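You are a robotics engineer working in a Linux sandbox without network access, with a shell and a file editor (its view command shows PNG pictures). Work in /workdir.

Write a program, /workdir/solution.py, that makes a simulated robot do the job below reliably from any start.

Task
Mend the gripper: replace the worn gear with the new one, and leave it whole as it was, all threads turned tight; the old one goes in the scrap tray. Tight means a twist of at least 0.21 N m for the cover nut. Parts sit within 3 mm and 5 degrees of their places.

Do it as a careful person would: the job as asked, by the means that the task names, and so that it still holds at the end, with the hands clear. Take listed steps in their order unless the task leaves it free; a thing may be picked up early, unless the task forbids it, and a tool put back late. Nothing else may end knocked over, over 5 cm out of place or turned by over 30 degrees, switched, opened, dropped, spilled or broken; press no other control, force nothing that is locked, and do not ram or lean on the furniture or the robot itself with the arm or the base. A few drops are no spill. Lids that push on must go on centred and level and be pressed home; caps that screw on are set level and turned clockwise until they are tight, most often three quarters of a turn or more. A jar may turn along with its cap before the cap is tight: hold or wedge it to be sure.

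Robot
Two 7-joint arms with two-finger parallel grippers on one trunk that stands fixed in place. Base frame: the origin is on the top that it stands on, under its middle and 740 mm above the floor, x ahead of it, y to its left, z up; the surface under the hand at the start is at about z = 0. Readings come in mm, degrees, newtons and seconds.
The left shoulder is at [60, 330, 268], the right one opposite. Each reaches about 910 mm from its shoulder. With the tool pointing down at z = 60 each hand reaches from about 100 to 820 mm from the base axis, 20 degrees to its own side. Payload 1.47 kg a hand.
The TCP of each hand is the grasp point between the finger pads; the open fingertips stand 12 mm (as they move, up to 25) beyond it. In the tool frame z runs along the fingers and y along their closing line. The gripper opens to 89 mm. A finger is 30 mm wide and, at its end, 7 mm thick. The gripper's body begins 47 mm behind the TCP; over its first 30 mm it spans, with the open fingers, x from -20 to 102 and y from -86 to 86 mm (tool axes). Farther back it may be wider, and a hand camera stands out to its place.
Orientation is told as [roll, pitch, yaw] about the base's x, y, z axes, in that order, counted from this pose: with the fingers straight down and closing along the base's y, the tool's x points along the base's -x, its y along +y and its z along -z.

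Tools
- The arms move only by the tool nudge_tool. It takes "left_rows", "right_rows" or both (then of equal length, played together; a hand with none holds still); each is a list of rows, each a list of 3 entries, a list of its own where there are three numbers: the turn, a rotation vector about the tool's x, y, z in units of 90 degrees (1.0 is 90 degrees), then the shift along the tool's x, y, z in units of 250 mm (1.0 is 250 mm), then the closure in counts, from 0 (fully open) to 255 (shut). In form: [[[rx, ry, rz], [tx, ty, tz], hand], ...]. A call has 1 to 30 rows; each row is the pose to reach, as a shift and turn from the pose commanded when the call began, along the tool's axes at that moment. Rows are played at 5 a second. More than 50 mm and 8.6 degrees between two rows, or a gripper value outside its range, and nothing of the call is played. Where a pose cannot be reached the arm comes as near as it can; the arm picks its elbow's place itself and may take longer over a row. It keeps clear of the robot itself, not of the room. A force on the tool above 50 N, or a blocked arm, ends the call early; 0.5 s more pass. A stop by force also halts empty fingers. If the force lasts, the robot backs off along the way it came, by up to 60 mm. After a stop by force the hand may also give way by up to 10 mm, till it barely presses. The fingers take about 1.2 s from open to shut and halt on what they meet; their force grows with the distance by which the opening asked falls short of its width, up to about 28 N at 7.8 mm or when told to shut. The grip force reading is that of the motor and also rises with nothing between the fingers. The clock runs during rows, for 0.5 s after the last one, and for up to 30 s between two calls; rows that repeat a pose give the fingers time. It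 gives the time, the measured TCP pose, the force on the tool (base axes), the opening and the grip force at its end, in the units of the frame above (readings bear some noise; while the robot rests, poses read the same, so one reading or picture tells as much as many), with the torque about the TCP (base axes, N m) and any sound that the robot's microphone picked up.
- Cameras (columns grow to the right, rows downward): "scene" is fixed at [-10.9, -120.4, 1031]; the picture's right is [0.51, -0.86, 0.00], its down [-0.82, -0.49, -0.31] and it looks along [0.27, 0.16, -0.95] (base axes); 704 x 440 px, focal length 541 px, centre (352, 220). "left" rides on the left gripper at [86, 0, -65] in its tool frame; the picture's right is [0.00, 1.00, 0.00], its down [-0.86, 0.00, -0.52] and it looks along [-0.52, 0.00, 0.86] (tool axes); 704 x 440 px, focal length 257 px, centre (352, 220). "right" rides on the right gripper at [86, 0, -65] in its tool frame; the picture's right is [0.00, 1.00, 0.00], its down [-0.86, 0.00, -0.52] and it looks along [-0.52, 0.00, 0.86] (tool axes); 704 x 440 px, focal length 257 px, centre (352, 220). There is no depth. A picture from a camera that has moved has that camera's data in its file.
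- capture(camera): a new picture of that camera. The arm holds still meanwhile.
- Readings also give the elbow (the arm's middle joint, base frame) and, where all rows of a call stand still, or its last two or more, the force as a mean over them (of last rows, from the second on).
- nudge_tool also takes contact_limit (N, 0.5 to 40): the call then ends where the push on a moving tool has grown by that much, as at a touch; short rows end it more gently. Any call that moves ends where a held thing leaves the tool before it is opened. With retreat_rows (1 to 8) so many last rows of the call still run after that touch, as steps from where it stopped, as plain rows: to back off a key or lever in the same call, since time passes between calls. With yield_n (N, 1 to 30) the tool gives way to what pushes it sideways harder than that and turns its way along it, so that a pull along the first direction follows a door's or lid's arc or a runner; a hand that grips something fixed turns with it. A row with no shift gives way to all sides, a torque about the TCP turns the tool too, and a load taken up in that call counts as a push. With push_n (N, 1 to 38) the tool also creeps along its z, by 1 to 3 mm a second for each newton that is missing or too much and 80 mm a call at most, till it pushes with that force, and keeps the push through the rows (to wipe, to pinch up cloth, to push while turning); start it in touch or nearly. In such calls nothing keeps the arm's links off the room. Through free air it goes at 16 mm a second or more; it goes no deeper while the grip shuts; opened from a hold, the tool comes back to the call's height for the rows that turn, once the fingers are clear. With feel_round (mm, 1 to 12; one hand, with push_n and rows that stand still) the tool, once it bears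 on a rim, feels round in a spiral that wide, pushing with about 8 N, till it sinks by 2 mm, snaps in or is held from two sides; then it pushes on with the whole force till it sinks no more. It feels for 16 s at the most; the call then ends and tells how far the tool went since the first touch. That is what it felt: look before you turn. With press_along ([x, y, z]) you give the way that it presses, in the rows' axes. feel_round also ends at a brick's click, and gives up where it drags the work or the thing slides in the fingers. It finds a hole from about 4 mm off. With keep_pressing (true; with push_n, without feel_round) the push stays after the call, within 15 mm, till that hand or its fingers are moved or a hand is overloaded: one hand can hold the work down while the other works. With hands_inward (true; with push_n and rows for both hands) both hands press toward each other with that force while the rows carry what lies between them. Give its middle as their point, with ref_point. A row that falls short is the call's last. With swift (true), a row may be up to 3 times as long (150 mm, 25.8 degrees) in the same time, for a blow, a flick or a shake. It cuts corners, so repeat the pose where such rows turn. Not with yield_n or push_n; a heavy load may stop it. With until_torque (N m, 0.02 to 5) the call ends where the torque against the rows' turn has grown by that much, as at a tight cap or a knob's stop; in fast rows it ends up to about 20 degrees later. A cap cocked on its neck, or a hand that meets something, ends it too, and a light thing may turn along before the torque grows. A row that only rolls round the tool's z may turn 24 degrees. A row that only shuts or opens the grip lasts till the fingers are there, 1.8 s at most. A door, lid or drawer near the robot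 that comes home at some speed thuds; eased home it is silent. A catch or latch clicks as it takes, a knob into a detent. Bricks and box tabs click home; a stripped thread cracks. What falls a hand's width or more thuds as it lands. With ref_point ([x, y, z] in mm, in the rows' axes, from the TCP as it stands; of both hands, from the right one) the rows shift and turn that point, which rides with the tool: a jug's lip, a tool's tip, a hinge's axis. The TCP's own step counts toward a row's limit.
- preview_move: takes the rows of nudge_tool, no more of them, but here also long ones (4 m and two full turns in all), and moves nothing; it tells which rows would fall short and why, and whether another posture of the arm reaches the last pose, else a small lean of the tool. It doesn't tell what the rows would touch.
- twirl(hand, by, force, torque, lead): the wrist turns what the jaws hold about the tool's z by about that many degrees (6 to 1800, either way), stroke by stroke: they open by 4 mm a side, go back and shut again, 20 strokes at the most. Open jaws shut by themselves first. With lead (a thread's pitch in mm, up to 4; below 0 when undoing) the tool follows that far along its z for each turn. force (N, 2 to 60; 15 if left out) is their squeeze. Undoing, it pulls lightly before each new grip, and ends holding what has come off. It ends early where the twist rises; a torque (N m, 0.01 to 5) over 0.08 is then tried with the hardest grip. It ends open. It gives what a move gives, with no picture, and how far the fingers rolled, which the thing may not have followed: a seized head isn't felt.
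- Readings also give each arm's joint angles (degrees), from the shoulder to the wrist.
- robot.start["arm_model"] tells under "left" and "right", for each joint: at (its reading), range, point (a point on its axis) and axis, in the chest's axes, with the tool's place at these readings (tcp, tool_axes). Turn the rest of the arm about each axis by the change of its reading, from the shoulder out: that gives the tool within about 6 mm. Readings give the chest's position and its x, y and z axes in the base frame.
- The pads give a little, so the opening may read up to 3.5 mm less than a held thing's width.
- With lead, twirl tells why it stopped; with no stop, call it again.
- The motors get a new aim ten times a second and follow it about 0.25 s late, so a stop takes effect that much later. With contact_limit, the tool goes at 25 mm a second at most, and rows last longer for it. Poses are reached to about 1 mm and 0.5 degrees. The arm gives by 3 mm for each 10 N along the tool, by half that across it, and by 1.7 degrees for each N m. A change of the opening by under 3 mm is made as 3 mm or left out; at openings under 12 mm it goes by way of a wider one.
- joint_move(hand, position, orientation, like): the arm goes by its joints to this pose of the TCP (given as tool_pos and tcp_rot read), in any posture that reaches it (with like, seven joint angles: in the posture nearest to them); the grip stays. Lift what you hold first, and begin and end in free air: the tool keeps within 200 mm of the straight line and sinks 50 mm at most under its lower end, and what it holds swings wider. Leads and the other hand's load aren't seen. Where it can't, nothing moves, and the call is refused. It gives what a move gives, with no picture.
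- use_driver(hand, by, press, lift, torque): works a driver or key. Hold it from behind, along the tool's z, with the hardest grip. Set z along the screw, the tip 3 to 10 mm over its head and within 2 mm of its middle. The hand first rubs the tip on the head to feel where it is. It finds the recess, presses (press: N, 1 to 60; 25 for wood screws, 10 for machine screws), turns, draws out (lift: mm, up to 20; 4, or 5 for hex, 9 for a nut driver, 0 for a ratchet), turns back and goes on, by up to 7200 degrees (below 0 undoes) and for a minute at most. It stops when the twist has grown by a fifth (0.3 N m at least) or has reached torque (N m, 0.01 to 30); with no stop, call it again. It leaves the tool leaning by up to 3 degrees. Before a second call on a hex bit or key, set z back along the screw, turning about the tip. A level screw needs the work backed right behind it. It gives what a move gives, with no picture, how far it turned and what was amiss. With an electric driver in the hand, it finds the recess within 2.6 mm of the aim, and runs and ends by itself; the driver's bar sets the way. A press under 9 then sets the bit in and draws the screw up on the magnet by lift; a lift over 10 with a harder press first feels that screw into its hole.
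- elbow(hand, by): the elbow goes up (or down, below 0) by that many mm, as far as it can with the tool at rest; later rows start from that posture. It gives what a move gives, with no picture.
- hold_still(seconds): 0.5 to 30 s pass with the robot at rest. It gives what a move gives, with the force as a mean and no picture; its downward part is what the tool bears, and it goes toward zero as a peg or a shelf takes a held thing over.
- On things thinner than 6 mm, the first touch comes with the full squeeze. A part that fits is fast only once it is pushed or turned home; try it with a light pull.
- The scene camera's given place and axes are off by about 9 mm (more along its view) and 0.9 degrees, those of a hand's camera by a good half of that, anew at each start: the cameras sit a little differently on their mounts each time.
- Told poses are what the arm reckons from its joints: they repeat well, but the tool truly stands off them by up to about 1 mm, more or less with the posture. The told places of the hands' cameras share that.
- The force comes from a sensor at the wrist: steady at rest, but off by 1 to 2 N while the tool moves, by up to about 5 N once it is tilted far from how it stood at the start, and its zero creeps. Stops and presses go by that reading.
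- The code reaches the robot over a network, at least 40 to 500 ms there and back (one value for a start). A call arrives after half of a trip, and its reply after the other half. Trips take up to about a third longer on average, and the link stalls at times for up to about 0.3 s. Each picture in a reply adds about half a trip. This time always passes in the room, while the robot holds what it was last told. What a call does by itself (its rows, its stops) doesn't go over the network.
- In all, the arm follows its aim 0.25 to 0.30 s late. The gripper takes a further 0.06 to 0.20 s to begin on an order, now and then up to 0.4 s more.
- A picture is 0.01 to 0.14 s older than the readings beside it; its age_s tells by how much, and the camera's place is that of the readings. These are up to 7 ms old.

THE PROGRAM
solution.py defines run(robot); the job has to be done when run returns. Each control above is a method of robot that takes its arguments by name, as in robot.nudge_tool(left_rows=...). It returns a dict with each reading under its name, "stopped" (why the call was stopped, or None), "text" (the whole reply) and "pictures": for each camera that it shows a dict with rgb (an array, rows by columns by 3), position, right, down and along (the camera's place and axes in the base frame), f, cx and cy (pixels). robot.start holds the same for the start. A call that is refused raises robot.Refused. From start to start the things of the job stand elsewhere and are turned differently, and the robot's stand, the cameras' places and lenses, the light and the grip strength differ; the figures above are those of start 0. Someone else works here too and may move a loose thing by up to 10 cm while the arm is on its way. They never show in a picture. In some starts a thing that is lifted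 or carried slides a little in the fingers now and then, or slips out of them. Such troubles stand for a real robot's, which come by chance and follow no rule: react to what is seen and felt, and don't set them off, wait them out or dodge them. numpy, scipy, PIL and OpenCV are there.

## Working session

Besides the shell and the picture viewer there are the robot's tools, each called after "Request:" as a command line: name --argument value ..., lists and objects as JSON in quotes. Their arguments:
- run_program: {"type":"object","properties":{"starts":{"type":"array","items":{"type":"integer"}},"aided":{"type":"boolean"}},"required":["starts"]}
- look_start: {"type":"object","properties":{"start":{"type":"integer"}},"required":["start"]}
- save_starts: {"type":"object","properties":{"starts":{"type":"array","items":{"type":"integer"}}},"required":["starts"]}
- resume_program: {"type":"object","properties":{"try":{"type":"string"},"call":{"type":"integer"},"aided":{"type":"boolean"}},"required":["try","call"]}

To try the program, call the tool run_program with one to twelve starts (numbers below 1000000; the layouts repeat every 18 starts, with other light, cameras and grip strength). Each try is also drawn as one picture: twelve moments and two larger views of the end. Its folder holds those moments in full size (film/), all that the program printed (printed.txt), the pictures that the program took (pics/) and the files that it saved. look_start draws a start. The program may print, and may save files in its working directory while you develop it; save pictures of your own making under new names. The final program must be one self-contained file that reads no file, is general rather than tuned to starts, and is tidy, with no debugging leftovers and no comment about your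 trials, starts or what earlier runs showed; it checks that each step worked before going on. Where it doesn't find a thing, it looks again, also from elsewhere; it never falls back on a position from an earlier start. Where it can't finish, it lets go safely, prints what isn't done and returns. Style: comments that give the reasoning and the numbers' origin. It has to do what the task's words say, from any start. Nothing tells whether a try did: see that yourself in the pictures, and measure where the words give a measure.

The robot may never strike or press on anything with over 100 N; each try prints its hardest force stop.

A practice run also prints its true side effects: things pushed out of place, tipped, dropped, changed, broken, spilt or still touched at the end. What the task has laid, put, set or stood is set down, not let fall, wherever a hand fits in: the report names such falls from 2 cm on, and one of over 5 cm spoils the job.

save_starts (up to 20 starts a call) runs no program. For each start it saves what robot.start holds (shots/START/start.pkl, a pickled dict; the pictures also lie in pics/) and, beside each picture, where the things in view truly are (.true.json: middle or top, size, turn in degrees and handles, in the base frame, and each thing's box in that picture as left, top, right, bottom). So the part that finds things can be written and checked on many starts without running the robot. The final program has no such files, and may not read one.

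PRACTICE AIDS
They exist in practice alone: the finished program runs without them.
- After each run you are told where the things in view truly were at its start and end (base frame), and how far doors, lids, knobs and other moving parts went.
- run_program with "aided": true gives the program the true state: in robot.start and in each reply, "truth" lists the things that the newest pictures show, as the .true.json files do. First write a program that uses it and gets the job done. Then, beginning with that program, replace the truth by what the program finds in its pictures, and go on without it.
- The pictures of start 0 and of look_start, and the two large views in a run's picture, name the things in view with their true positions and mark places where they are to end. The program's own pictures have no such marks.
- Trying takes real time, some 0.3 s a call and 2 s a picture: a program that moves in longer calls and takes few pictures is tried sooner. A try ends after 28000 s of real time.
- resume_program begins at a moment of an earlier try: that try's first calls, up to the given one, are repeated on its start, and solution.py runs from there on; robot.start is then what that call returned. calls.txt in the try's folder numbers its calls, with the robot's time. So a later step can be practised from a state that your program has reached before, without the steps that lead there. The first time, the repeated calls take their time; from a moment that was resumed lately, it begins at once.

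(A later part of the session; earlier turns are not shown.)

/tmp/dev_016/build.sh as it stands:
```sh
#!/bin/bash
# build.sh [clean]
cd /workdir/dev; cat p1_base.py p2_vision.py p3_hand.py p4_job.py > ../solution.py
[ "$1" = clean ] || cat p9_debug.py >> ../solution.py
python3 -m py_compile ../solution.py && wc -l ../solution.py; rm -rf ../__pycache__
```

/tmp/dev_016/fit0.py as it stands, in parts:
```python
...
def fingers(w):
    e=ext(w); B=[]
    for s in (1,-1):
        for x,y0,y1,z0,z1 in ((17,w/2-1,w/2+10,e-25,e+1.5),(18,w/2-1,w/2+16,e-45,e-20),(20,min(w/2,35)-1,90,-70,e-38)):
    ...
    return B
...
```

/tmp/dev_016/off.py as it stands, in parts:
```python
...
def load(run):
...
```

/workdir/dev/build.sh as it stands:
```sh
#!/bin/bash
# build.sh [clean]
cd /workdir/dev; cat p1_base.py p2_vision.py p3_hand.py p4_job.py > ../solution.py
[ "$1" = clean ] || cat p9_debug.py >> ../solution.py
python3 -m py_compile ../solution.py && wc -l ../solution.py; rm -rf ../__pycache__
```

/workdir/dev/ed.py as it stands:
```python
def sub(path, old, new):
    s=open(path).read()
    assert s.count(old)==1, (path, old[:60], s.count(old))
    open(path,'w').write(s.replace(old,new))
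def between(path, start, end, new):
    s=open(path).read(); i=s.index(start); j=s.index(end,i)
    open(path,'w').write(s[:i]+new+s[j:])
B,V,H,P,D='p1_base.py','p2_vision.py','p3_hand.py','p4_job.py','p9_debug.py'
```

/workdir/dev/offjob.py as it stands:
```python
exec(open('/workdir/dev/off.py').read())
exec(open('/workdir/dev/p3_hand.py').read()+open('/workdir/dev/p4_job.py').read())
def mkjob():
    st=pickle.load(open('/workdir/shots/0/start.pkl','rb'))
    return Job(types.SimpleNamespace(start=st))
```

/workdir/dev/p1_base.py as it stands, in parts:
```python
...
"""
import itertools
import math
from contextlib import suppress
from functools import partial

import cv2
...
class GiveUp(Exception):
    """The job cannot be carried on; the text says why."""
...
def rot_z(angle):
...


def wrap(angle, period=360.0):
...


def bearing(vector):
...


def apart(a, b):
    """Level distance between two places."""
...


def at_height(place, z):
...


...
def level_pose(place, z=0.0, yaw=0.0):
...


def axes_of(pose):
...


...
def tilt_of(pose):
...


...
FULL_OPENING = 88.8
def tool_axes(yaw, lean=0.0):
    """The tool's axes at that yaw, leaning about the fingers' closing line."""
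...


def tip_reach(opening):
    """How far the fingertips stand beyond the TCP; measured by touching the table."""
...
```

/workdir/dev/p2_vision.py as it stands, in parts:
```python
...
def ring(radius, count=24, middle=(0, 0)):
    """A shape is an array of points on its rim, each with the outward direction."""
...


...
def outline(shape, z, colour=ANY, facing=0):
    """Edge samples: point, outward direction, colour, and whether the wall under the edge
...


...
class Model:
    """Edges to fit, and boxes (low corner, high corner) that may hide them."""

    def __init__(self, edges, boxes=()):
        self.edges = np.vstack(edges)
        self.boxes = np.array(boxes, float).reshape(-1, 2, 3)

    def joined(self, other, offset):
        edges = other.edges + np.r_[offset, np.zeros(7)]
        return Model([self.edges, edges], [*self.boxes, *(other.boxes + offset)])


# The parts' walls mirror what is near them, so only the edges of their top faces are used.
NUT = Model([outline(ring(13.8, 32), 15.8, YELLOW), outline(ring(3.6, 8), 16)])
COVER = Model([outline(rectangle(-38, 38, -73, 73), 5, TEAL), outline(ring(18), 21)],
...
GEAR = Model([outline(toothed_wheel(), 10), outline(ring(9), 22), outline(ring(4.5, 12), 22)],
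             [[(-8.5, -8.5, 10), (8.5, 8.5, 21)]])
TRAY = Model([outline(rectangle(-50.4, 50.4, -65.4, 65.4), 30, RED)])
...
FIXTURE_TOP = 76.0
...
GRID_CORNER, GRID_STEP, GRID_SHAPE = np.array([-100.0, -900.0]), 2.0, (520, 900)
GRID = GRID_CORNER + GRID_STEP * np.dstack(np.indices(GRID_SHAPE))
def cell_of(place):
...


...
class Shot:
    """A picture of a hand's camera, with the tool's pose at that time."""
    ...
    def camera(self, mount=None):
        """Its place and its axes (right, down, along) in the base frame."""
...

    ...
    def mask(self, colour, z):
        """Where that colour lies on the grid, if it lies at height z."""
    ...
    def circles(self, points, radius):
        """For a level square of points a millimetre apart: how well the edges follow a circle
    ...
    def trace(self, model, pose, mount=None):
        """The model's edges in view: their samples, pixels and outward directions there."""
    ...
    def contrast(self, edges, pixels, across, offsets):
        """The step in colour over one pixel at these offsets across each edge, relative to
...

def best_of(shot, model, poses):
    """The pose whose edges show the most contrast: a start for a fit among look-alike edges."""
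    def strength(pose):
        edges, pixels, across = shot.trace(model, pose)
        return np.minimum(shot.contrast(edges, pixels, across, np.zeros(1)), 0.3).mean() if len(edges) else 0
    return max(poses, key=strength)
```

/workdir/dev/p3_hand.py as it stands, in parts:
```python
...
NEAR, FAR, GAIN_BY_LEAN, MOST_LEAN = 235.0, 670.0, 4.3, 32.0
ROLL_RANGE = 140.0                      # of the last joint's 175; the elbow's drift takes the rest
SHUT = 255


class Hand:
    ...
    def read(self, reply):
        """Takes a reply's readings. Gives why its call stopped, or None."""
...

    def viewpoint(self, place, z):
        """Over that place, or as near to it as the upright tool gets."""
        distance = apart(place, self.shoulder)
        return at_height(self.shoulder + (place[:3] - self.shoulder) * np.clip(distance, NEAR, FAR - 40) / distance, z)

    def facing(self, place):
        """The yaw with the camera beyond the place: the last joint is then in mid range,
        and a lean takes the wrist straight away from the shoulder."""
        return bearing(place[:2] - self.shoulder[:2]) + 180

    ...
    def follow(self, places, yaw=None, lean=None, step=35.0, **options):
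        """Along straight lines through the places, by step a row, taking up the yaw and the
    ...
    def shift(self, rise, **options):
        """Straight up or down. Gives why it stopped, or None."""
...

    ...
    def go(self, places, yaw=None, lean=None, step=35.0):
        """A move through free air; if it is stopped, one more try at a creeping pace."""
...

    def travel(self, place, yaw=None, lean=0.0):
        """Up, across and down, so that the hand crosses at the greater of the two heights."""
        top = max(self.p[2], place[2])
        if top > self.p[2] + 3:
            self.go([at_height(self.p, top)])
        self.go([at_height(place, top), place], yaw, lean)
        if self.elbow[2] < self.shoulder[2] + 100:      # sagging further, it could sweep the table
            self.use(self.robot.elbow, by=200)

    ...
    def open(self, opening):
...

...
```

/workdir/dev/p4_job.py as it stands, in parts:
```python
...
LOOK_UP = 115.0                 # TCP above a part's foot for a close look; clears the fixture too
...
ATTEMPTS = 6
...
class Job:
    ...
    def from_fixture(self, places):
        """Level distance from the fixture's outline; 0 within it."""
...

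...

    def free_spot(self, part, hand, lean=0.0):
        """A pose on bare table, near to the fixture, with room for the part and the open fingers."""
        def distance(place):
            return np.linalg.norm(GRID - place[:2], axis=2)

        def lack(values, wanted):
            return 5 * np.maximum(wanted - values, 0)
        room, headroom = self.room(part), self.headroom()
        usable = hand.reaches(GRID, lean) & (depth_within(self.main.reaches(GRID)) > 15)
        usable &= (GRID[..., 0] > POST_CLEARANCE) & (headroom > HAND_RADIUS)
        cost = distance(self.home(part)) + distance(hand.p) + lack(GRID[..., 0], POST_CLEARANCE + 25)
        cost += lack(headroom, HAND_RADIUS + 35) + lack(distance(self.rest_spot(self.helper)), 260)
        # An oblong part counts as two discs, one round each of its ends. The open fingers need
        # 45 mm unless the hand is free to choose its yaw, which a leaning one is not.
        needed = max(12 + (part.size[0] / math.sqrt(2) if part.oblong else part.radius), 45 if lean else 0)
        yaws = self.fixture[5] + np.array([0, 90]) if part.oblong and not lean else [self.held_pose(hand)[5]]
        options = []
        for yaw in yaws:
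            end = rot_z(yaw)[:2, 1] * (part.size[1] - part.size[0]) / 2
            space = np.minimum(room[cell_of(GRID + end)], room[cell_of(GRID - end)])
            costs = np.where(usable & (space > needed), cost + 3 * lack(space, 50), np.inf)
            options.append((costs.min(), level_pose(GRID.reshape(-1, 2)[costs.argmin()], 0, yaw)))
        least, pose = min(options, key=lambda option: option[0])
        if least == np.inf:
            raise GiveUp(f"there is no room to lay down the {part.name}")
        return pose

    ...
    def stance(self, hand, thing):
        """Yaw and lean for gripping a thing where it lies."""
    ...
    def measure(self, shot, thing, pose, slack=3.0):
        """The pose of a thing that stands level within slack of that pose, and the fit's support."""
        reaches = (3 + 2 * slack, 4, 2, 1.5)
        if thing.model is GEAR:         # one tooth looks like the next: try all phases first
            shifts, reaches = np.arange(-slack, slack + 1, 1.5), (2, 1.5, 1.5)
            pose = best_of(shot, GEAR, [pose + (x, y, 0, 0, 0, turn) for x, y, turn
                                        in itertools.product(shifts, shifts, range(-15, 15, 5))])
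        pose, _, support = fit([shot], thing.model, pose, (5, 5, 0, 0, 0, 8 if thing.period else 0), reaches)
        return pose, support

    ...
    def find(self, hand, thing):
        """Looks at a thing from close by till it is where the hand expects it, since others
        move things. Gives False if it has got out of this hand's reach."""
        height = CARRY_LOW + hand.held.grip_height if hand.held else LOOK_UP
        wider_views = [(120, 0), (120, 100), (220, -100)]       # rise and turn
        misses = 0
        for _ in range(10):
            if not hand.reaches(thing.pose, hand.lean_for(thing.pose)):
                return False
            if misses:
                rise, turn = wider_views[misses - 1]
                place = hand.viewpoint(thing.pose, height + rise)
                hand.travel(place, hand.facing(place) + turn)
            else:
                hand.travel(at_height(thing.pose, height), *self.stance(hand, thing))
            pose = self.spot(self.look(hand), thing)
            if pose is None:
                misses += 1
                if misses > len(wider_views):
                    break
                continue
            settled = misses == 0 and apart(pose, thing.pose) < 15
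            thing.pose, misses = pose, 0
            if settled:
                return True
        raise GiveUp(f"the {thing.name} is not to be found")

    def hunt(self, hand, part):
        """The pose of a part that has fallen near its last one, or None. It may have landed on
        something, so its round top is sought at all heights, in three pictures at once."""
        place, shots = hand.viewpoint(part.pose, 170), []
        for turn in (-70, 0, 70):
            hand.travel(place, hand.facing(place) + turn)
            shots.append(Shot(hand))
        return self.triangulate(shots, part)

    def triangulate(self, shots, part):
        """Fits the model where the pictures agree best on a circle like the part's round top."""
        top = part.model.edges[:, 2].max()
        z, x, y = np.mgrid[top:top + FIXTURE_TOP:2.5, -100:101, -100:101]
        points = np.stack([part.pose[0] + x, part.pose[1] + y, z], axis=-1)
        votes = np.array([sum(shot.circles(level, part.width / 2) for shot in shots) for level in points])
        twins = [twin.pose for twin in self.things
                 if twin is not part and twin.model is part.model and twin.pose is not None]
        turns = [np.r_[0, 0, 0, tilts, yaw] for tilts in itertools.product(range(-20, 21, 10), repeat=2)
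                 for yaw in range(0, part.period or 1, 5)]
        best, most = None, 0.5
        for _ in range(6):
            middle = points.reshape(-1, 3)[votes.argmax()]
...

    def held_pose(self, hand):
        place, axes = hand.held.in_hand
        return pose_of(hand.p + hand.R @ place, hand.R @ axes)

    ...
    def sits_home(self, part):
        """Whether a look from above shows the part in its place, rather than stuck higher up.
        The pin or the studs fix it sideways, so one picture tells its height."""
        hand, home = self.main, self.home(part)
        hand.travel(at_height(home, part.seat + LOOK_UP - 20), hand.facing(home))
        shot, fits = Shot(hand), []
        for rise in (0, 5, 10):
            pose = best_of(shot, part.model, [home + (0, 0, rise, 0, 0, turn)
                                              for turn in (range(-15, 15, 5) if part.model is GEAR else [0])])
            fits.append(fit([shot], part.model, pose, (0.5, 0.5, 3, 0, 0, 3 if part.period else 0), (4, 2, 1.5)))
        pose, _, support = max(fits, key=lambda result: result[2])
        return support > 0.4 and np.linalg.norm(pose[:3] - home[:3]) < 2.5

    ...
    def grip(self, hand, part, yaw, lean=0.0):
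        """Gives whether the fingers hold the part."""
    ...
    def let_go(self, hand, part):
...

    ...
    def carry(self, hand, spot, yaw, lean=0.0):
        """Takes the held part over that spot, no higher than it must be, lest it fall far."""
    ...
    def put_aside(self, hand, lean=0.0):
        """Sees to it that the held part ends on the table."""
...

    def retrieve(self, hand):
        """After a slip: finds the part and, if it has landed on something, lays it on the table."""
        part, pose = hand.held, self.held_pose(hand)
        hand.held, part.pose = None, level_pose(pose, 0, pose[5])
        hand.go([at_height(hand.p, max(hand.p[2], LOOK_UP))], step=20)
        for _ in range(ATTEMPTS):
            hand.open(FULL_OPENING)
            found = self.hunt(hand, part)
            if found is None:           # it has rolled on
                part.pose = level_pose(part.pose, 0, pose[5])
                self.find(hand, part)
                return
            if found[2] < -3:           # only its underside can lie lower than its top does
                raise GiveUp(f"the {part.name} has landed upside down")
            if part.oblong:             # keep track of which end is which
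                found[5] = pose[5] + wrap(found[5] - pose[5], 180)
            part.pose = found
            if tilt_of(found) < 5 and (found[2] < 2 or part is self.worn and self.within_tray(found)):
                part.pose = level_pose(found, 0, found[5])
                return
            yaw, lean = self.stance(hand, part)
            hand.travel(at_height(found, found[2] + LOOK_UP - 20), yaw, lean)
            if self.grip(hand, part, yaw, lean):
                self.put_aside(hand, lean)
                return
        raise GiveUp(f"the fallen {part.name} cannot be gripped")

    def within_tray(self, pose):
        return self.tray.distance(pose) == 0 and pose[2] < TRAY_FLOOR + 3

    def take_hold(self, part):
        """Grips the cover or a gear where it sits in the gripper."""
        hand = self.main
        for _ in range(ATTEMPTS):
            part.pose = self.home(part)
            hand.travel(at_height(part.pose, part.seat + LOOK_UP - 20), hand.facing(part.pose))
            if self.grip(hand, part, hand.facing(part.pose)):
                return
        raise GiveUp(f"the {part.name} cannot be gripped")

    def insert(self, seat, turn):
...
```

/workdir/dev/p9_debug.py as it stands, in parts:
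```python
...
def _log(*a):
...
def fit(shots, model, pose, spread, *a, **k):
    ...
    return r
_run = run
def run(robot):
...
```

View /tmp/m.png

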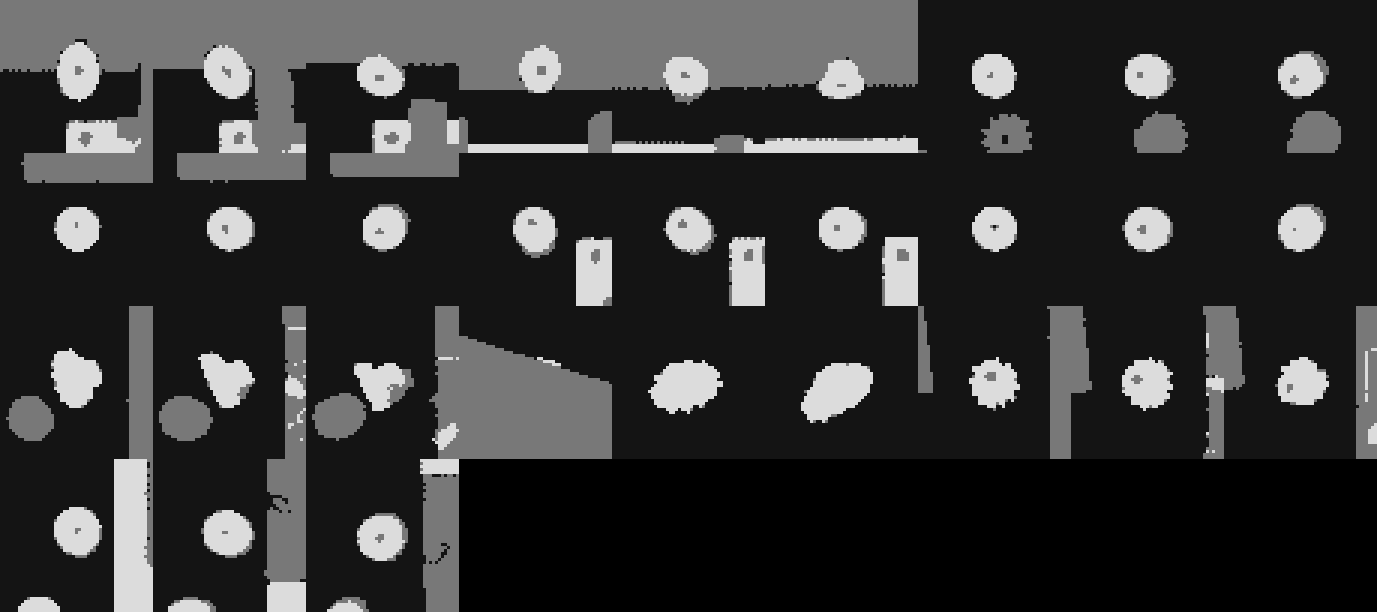

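```bash
cd /workdir/dev; python3 - <<'EOF'
exec(open('ed.py').read())
sub(B,'import itertools\nimport math\nfrom contextlib import suppress\n','import itertools\nimport math\nfrom contextlib import suppress\nfrom copy import copy\n')
sub(V,'''    """Edges to fit, and boxes (low corner, high corner) that may hide them."""

    def __init__(self, edges, boxes=()):
        self.edges = np.vstack(edges)
        self.boxes = np.array(boxes, float).reshape(-1, 2, 3)
''','''    """Edges to fit, and boxes (low corner, high corner) that may hide them. A part that can
    tumble also has its body as discs (radius, foot, top), the widest first, and the tilts
    at which that body comes to rest on a table."""

    def __init__(self, edges, boxes=(), discs=(), rests=()):
        self.edges = np.vstack(edges)
        self.boxes = np.array(boxes, float).reshape(-1, 2, 3)
        self.discs, self.rests = discs, rests
''')
sub(V,'''outline(ring(3.6, 8), 16)])''','''outline(ring(3.6, 8), 16)],
            discs=[(13.8, 5, 16), (7.5, 0, 5)], rests=(0, 41, 90, 180))''')
sub(V,'''             [[(-8.5, -8.5, 10), (8.5, 8.5, 21)]])''','''             [[(-8.5, -8.5, 10), (8.5, 8.5, 21)]], discs=[(16.8, 0, 10), (9, 10, 22)], rests=(0, 90, 122, 180))''')
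s=open(V).read()
s+='''

def fit_top(shots, part, twins):
    """The pose of a fallen part that lies about upright, on whatever it has landed; or None.
    Its model is fitted where the pictures agree best on a circle like its round top."""
    top = part.model.edges[:, 2].max()
    z, x, y = np.mgrid[top:top + FIXTURE_TOP:2.5, -100:101, -100:101]
    points = np.stack([part.pose[0] + x, part.pose[1] + y, z], axis=-1)
    votes = np.array([sum(shot.circles(level, part.width / 2) for shot in shots) for level in points])
    turns = [np.r_[0, 0, 0, tilts, yaw] for tilts in itertools.product(range(-40, 41, 10), repeat=2)
             for yaw in range(0, part.period or 1, 6) if math.hypot(*tilts) < 45]
    best, most = None, 0.55
    for _ in range(6):
        middle = points.reshape(-1, 3)[votes.argmax()]
        votes[np.linalg.norm(points - middle, axis=-1) < 15] = 0
        poses = [np.r_[middle - top * axes_of(turn)[:, 2], turn[3:]] for turn in turns]
        pose, _, support = fit(shots, part.model, best_of(shots, part.model, poses),
                               (4, 4, 4, 10, 10, 8 if part.period else 0), (5, 3, 2, 1.5, 1.5))
        if support > most and all(np.linalg.norm(pose[:3] - twin[:3]) > 12 for twin in twins):
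            best, most = pose, support
    # An overturned nut shows the same circle, but lower: it seems sunk into the table.
    return best if best is not None and best[2] > -2.5 else None


def fit_body(shots, part, allowed):
    """The pose of a part that lies on the table, on the allowed cells, in any way; or None.
    It is the pose whose body covers most of the part's colour and least of the table's."""
    level = 10.0
    gains = [np.float32(shot.mask(part.colour, level) & allowed) - shot.mask("table", level) for shot in shots]
    row, column = np.unravel_index(cv2.blur(sum(gains), (11, 11))[25:-25, 25:-25].argmax(), np.array(GRID_SHAPE) - 50)
    windows = [gain[row:row + 51, column:column + 51] for gain in gains]
    body = np.array([[(*point[:2], z) for point in ring(radius) for z in ends] for radius, *ends in part.model.discs])
    best, most = None, 0.6 * len(shots) * math.pi * (part.radius / GRID_STEP) ** 2
    for tilt, heading in itertools.product(part.model.rests, range(0, 360, 10)):
        pose = np.r_[GRID[row + 25, column + 25], 0, rot_z(heading)[:2, 1] * tilt, 0]
        points = body @ axes_of(pose).T
        pose[:3] -= (*points[0].mean(axis=0)[:2], points[..., 2].min())
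        score = 0
        for shot, window in zip(shots, windows):
            eye = shot.camera()[0]
            rays = pose[:3] + points - eye
            shadows = (eye + rays * (level - eye[2]) / rays[..., 2:])[..., :2] - GRID[row + 5, column + 5]
            stencil = np.zeros((164, 164), np.float32)      # 41 cells, drawn four times as fine
            for shadow in shadows:
                cv2.fillConvexPoly(stencil, cv2.convexHull(np.int32(shadow[:, ::-1] / GRID_STEP * 4 + 2)), 1)
            score += cv2.matchTemplate(window, cv2.resize(stencil, (41, 41), interpolation=cv2.INTER_AREA), cv2.TM_CCORR)
        if score.max() > most:
            pose[:2] += GRID_STEP * (np.array(np.unravel_index(score.argmax(), score.shape)) - 5)
            best, most = pose, score.max()
    return best
'''
open(V,'w').write(s)
between(V,'def best_of(','def fit_top','''def best_of(shots, model, poses):
    """The pose whose edges show the most contrast: a start for a fit among look-alike edges."""
    def strength(shot, pose):
        edges, pixels, across = shot.trace(model, pose)
        return np.minimum(shot.contrast(edges, pixels, across, np.zeros(1)), 0.3).mean() if len(edges) else 0
    return max(poses, key=lambda pose: sum(strength(shot, pose) for shot in shots))


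''')
sub(P,'pose = best_of(shot, GEAR, [pose + (x, y, 0, 0, 0, turn) for x, y, turn\n','pose = best_of([shot], GEAR, [pose + (x, y, 0, 0, 0, turn) for x, y, turn\n  ')
sub(P,'pose = best_of(shot, part.model, [home + (0, 0, rise, 0, 0, turn)\n','pose = best_of([shot], part.model, [home + (0, 0, rise, 0, 0, turn)\n  ')

between(H,'    def viewpoint(self','    def facing(','''    def drawn_in(self, place, z, near=0.0):
        """Over that place at height z, or as near to it as the arm's length allows there."""
        far = math.sqrt(FAR ** 2 - (z + TOOL_LENGTH - self.shoulder[2]) ** 2)
        distance = apart(place, self.shoulder)
        return at_height(self.shoulder + (place[:3] - self.shoulder) * np.clip(distance, near, far) / distance, z)

''')
sub(H,'''SHUT = 255
''','''TOOL_LENGTH = 210.0                     # from the wrist's middle to the TCP
SHUT = 255
''')
sub(H,'''            self.go([at_height(self.p, top)])
        self.go([at_height(place, top), place], yaw, lean)
''','''            self.go([self.drawn_in(self.p, top)])
        self.go([self.drawn_in(place, top), place], yaw, lean)
''')
sub(P,'''                place = hand.viewpoint(thing.pose, height + rise)
''','''                place = hand.drawn_in(thing.pose, height + rise, NEAR)
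''')
sub(P,'''                if misses > len(wider_views):
                    break
                continue
''','''                if misses > len(wider_views):
                    if thing is self.tray:
                        break
                    self.salvage(hand, thing)       # it may have toppled
                    misses = 0
                continue
''')
between(P,'    def hunt(self','    def held_pose','''    def hunt(self, hand, part):
        """The pose of a part that has fallen near its last one. Its height and tilt are not
        known, so it takes three pictures; a second round from higher up sees farther."""
        twins = [twin.pose for twin in self.things
                 if twin is not part and twin.model is part.model and twin.pose is not None]
        for z in (170, 290):
            place, shots = hand.drawn_in(part.pose, z, NEAR), []
            for turn in (-70, 0, 70):
                hand.travel(place, hand.facing(place) + turn)
                shots.append(Shot(hand))
            pose = fit_top(shots, part, twins)
            if pose is None and part.model.discs:
                near, *others = (np.linalg.norm(GRID - pose[:2], axis=2) for pose in (part.pose, *twins))
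                pose = fit_body(shots, part, (near < z) & (np.min([self.from_fixture(GRID) + 20, *others], axis=0) > 22))
            if pose is not None:
                if part.oblong:         # keep track of which end is which
                    pose[5] = part.pose[5] + wrap(pose[5] - part.pose[5], 180)
                return pose
        raise GiveUp(f"the {part.name} is not to be found")

''')
between(P,'    def retrieve(self','    def within_tray','''    def retrieve(self, hand):
        """After a slip: gets the part back onto the table, upright."""
        part = hand.held
        part.pose, hand.held = self.held_pose(hand), None
        hand.go([at_height(hand.p, max(hand.p[2], LOOK_UP))], step=20)
        self.salvage(hand, part)

    def salvage(self, hand, part):
        for _ in range(2 * ATTEMPTS):
            hand.open(FULL_OPENING)
            expected, part.pose = part.pose, self.hunt(hand, part)
            height, tilt = part.pose[2], tilt_of(part.pose)
            if tilt < 6 and (height < 2.5 or part is self.worn and self.within_tray(part.pose)):
                part.pose = level_pose(part.pose, 0, part.pose[5])
                return
            if apart(part.pose, expected) > 70:         # too far off to be measured well
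                continue
            if tilt > 25 and part.model.discs:
                self.tip_up(hand, part)
                continue
            yaw, lean = self.stance(hand, part)
            hand.travel(at_height(part.pose, height + LOOK_UP - 20), yaw, lean)
            if self.grip(hand, part, yaw, lean):
                self.put_aside(hand, lean)
                return
        raise GiveUp(f"the fallen {part.name} cannot be set upright")

    def tip_up(self, hand, part):
        """Takes a tumbled part by its rim and sets it down with the hand swung over. The
        gripper's body clears the table from 20 degrees on the camera's side to 60 on the other;
        that swing topples the part at least into its next resting tilt."""
        axis, tilt = axes_of(part.pose)[:, 2], tilt_of(part.pose)
        radius, foot, top = part.model.discs[0]
        middle = part.pose[:3] + axis * (foot + top) / 2
        yaw = bearing(axis) + 180 if tilt < 170 else self.stance(hand, part)[0]
        lean = 20 if self.from_fixture(middle + tool_axes(yaw) @ (100, 0, 0)) > 25 else 0
        # For gripping and carrying it counts as an upright lump as wide as that rim.
        lump = copy(part)
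        lump.pose, lump.width = level_pose(middle), 2 * radius
        lump.grip_height = max(middle[2] - 7, 2) + tip_reach(lump.width)
        hand.travel(at_height(middle, middle[2] + LOOK_UP - 20), yaw, lean)
        if not self.grip(hand, lump, yaw, lean):
            return
        part.pose = None
        with suppress(Dropped):
            # The hand swings across the arm's direction, which keeps the wrist in mid range.
            spot, headroom = self.free_spot(lump, hand, wanted=140), self.headroom()
            yaws = hand.facing(spot) + np.array([-90, 90])
            wrists = np.array([spot[:3] - TOOL_LENGTH * tool_axes(yaw, -60)[:, 2] for yaw in yaws])
            yaw = yaws[np.minimum(headroom[cell_of(wrists)], self.from_fixture(wrists)).argmax()]
            self.carry(hand, spot, yaw, lean)
            lean = max(lean - tilt, -60)
            hand.follow([at_height(spot, 45) - tip_reach(lump.width) * tool_axes(yaw, lean)[:, 2]], yaw, lean, contact_limit=10)
            hand.shift(-45, step=2, contact_limit=4)
        part.pose = level_pose(hand.p + tip_reach(lump.width) * hand.R[:, 2])
        self.let_go(hand, lump)

''')
sub(P,'''    def free_spot(self, part, hand, lean=0.0):
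        """A pose on bare table, near to the fixture, with room for the part and the open fingers."""''',
'''    def free_spot(self, part, hand, lean=0.0, wanted=50.0):
        """A pose on bare table, near to the fixture, with room for the part and the open
        fingers; if it can be had, as much room as wanted."""''')
sub(P,'3 * lack(space, 50)','3 * lack(space, wanted)')
sub(D,'_run = run','''def _wrap(name):
    f = globals()[name]
    def g(*a, **k):
        r = f(*a, **k); _log(" ", name, r); return r
    globals()[name] = g
_wrap("fit_top"); _wrap("fit_body")
_run = run''')
EOF
./build.sh
cat > /tmp/t6.py <<'EOF'
exec(open('/workdir/dev/offjob.py').read())
for run,n0,name,place in [('021_start16',249,'nut',(248,37)),('021_start16',103,'nut',(231,126)),('021_start2',104,'nut',(252,-48)),('021_start14',103,'nut',(246,41)),('021_start14',234,'nut',(384,-37)),('021_start3',84,'nut',(268,-109)),('021_start2',273,'nut',(174,2)),('022_start28',169,'nut',(328,-32)),('021_start14',256,'gear',(359,-3)),('021_start9',258,'gear',(456,-83)),('021_start2',291,'gear',(269,-8)),('021_start16',174,'gear',(217,149)),('021_start9',137,'gear',(175,77)),('020_start8',180,'nut',(281,5)),('021_start9',172,'cover',(213,195)),('021_start16',296,'cover',(372,97))]:
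    S=[s for s in load(run) if s.r['n']>n0][:3]
    job=mkjob(); job.fixture=S[0].r['fixture']; part={'nut':job.nuts[0],'gear':job.new,'cover':job.cover}[name]; part.pose=level_pose(S[0].p)
    twins=[p for k,p in S[0].r['poses'].items() if name in k and p is not None and name!='cover' and apart(p,part.pose)>3]
    t=time.time(); a=fit_top(S,part,twins); t1=time.time()-t
    b=None
    if part.model.discs:
        near,*others=(np.linalg.norm(GRID-p[:2],axis=2) for p in (part.pose,*twins))
        b=fit_body(S,part,(near<170)&(np.min([job.from_fixture(GRID)+20,*others],axis=0)>22))
    tr=[(t['centre'],t['tilt']) for s in S for t in (s.r['truth'] or []) if name in t['name'] and apart(t['centre'],place)<10][:1]
    f=lambda p: None if p is None else f"{(p[:3]+axes_of(p)[:,2]*(8 if name=='nut' else 11)).round()} z{p[2]:.0f} t{tilt_of(p):.0f} h{bearing(axes_of(p)[:,2]):.0f}"
    print(run,name,tr,'top',f(a),'| body',f(b),round(t1,1),round(time.time()-t-t1,1))
EOF
python3 /tmp/t6.py
```

```text
1403 ../solution.py
021_start16 nut [([248.0, 37.0, 11.0], 41)] top [247.  37.  12.] z5 t40 h7 | body [249.  35.  11.] z5 t41 h40 0.9 0.3
021_start16 nut [([231.0, 126.0, 16.0], 41)] top [231. 126.  11.] z3 t15 h43 | body [232. 124.  11.] z5 t41 h90 1.0 0.3
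021_start2 nut [([252.0, -48.0, 11.0], 41)] top None | body [252. -50.  11.] z5 t41 h80 1.0 0.3
021_start14 nut [([246.0, 41.0, 11.0], 30)] top [246.  40.   9.] z2 t22 h12 | body [247.  39.  11.] z5 t41 h30 0.9 0.3
021_start14 nut [([384.0, -37.0, 8.0], 180)] top None | body [384. -38.   8.] z16 t180 h20 0.9 0.3
021_start3 nut [([268.0, -109.0, 8.0], 180)] top None | body [ 268. -110.    8.] z16 t180 h0 0.9 0.3
021_start2 nut [([174.0, 2.0, 8.0], 180)] top None | body [172.   0.   8.] z16 t180 h0 0.9 0.3
022_start28 nut [] top None | body [328. -32.   8.] z16 t180 h20 0.9 0.3
021_start14 gear [([359.0, -3.0, 13.0], 122)] top None | body [357.  -4.  14.] z20 t122 h120 2.9 0.3
021_start9 gear [([456.0, -83.0, 13.0], 122)] top None | body None 3.0 0.3
021_start2 gear [([269.0, -8.0, 11.0], 0)] top [268.  -8.  11.] z0 t1 h-131 | body None 3.0 0.3
021_start16 gear [([217.0, 149.0, 24.0], 38)] top [216. 149.  25.] z17 t39 h57 | body [216. 144.  11.] z22 t180 h0 3.0 0.3
021_start9 gear [([175.0, 77.0, 24.0], 36)] top [176.  77.  24.] z15 t36 h144 | body [178.  76.  11.] z22 t180 h-170 3.0 0.3
020_start8 nut [([281.0, 5.0, 8.0], 0)] top [281.   5.   9.] z1 t1 h88 | body [281.   5.  11.] z5 t41 h60 0.9 0.3
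021_start9 cover [([213.0, 195.0, 23.0], 10)] top [213. 195.  25.] z14 t10 h78 | body None 14.6 0.0
021_start16 cover [([372.0, 97.0, 77.0], 10)] top [372.  97.  78.] z67 t10 h109 | body None 14.7 0.0
```

```bash
cd /workdir; ls; ls dev runs; wc -l dev/*.py; cat dev/build.sh; cat dev/p1_base.py
```

```text
dev
pics
runs
shots
solution.py
start0
dev:
build.sh
drops.py
ed.py
exp_drop.py
fit0.py
kin.py
last.sh
lg.sh
lib0.py
mont.py
off.py
offjob.py
old.py
p1_base.py
p2_vision.py
p3_hand.py
p4_job.py
p9_debug.py
sum.py

runs:
002_start0
003_start0
004_start0
005_start0
006_start0
007_start0
008_start0
008_start1
008_start4
009_start0
009_start1
009_start4
010_start0
011_start0
012_start0
013_start0
013_start1
013_start13
013_start7
014_start0
015_start0
016_start0
016_start1
016_start13
016_start16
016_start17
016_start2
017_start1
017_start11
017_start13
017_start15
017_start17
017_start2
017_start3
017_start4
017_start5
017_start7
017_start8
017_start9
018_start3
019_start3
020_start1
020_start10
020_start12
020_start13
020_start6
020_start8
021_start11
021_start14
021_start16
021_start2
021_start3
021_start9
022_start18
022_start19
022_start20
022_start21
022_start22
022_start23
022_start24
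022_start25
022_start26
022_start27
022_start28
022_start29
   15 dev/drops.py
    8 dev/ed.py
   31 dev/exp_drop.py
   77 dev/fit0.py
   45 dev/kin.py
   66 dev/lib0.py
   11 dev/mont.py
   41 dev/off.py
    5 dev/offjob.py
   23 dev/old.py
   93 dev/p1_base.py
  335 dev/p2_vision.py
  153 dev/p3_hand.py
  746 dev/p4_job.py
   76 dev/p9_debug.py
   16 dev/sum.py
 1741 total
#!/bin/bash
# build.sh [clean]
cd /workdir/dev; cat p1_base.py p2_vision.py p3_hand.py p4_job.py > ../solution.py
[ "$1" = clean ] || cat p9_debug.py >> ../solution.py
python3 -m py_compile ../solution.py && wc -l ../solution.py; rm -rf ../__pycache__
"""Mend the rack gripper: nuts off, cover off, worn gear into the scrap tray, new gear
into mesh, cover on, nuts tight.

All places come from the hand cameras: a thing is spotted by its colour, then a wire model
of it is fitted to the edges in the picture. The same fit calibrates each camera's mount.
Lengths are in mm and angles in degrees. The parts' sizes and colours were measured in
calibrated hand-camera pictures.
"""
import itertools
import math
from contextlib import suppress
from copy import copy
from functools import partial

import cv2
import numpy as np
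from scipy.signal import fftconvolve
from scipy.spatial.transform import Rotation


class GiveUp(Exception):
    """The job cannot be carried on; the text says why."""


class Dropped(Exception):
    """The held part has left the fingers."""


# ---------------------------------------------------------------------------- geometry

def from_rotvec(degrees):
    return Rotation.from_rotvec(degrees, degrees=True).as_matrix()


def to_rotvec(matrix):
    return Rotation.from_matrix(matrix).as_rotvec(degrees=True)


def rot_z(angle):
    return from_rotvec([0, 0, angle])


def wrap(angle, period=360.0):
    return (angle + period / 2) % period - period / 2


def bearing(vector):
    return math.degrees(math.atan2(vector[1], vector[0]))


def apart(a, b):
    """Level distance between two places."""
    return math.hypot(a[0] - b[0], a[1] - b[1])


def at_height(place, z):
    return np.array([place[0], place[1], z], float)


# A thing's pose is [x, y, z, tilt about x, tilt about y, yaw] of the middle of its foot.

def level_pose(place, z=0.0, yaw=0.0):
    return np.array([place[0], place[1], z, 0, 0, yaw], float)


def axes_of(pose):
    return from_rotvec([pose[3], pose[4], 0]) @ rot_z(pose[5])


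def pose_of(place, axes):
    normal = axes[:, 2]
    tilt = np.degrees([-normal[1], normal[0]])          # good for the small tilts of a grip
    return np.r_[place, tilt, bearing(axes[:, 0])]


def tilt_of(pose):
    return math.hypot(pose[3], pose[4])


DOWN = np.diag([-1.0, 1.0, -1.0])       # the tool's axes at roll = pitch = yaw = 0
UP = np.array([0.0, 0.0, 1.0])
FULL_OPENING = 88.8


def tool_axes(yaw, lean=0.0):
    """The tool's axes at that yaw, leaning about the fingers' closing line."""
    return rot_z(yaw) @ DOWN @ from_rotvec([0, -lean, 0])


def tip_reach(opening):
    """How far the fingertips stand beyond the TCP; measured by touching the table."""
    return float(np.interp(opening, [0, 19, 33, 54, 70, 89], [25, 25, 24.5, 21.9, 18.5, 12.1]))
```

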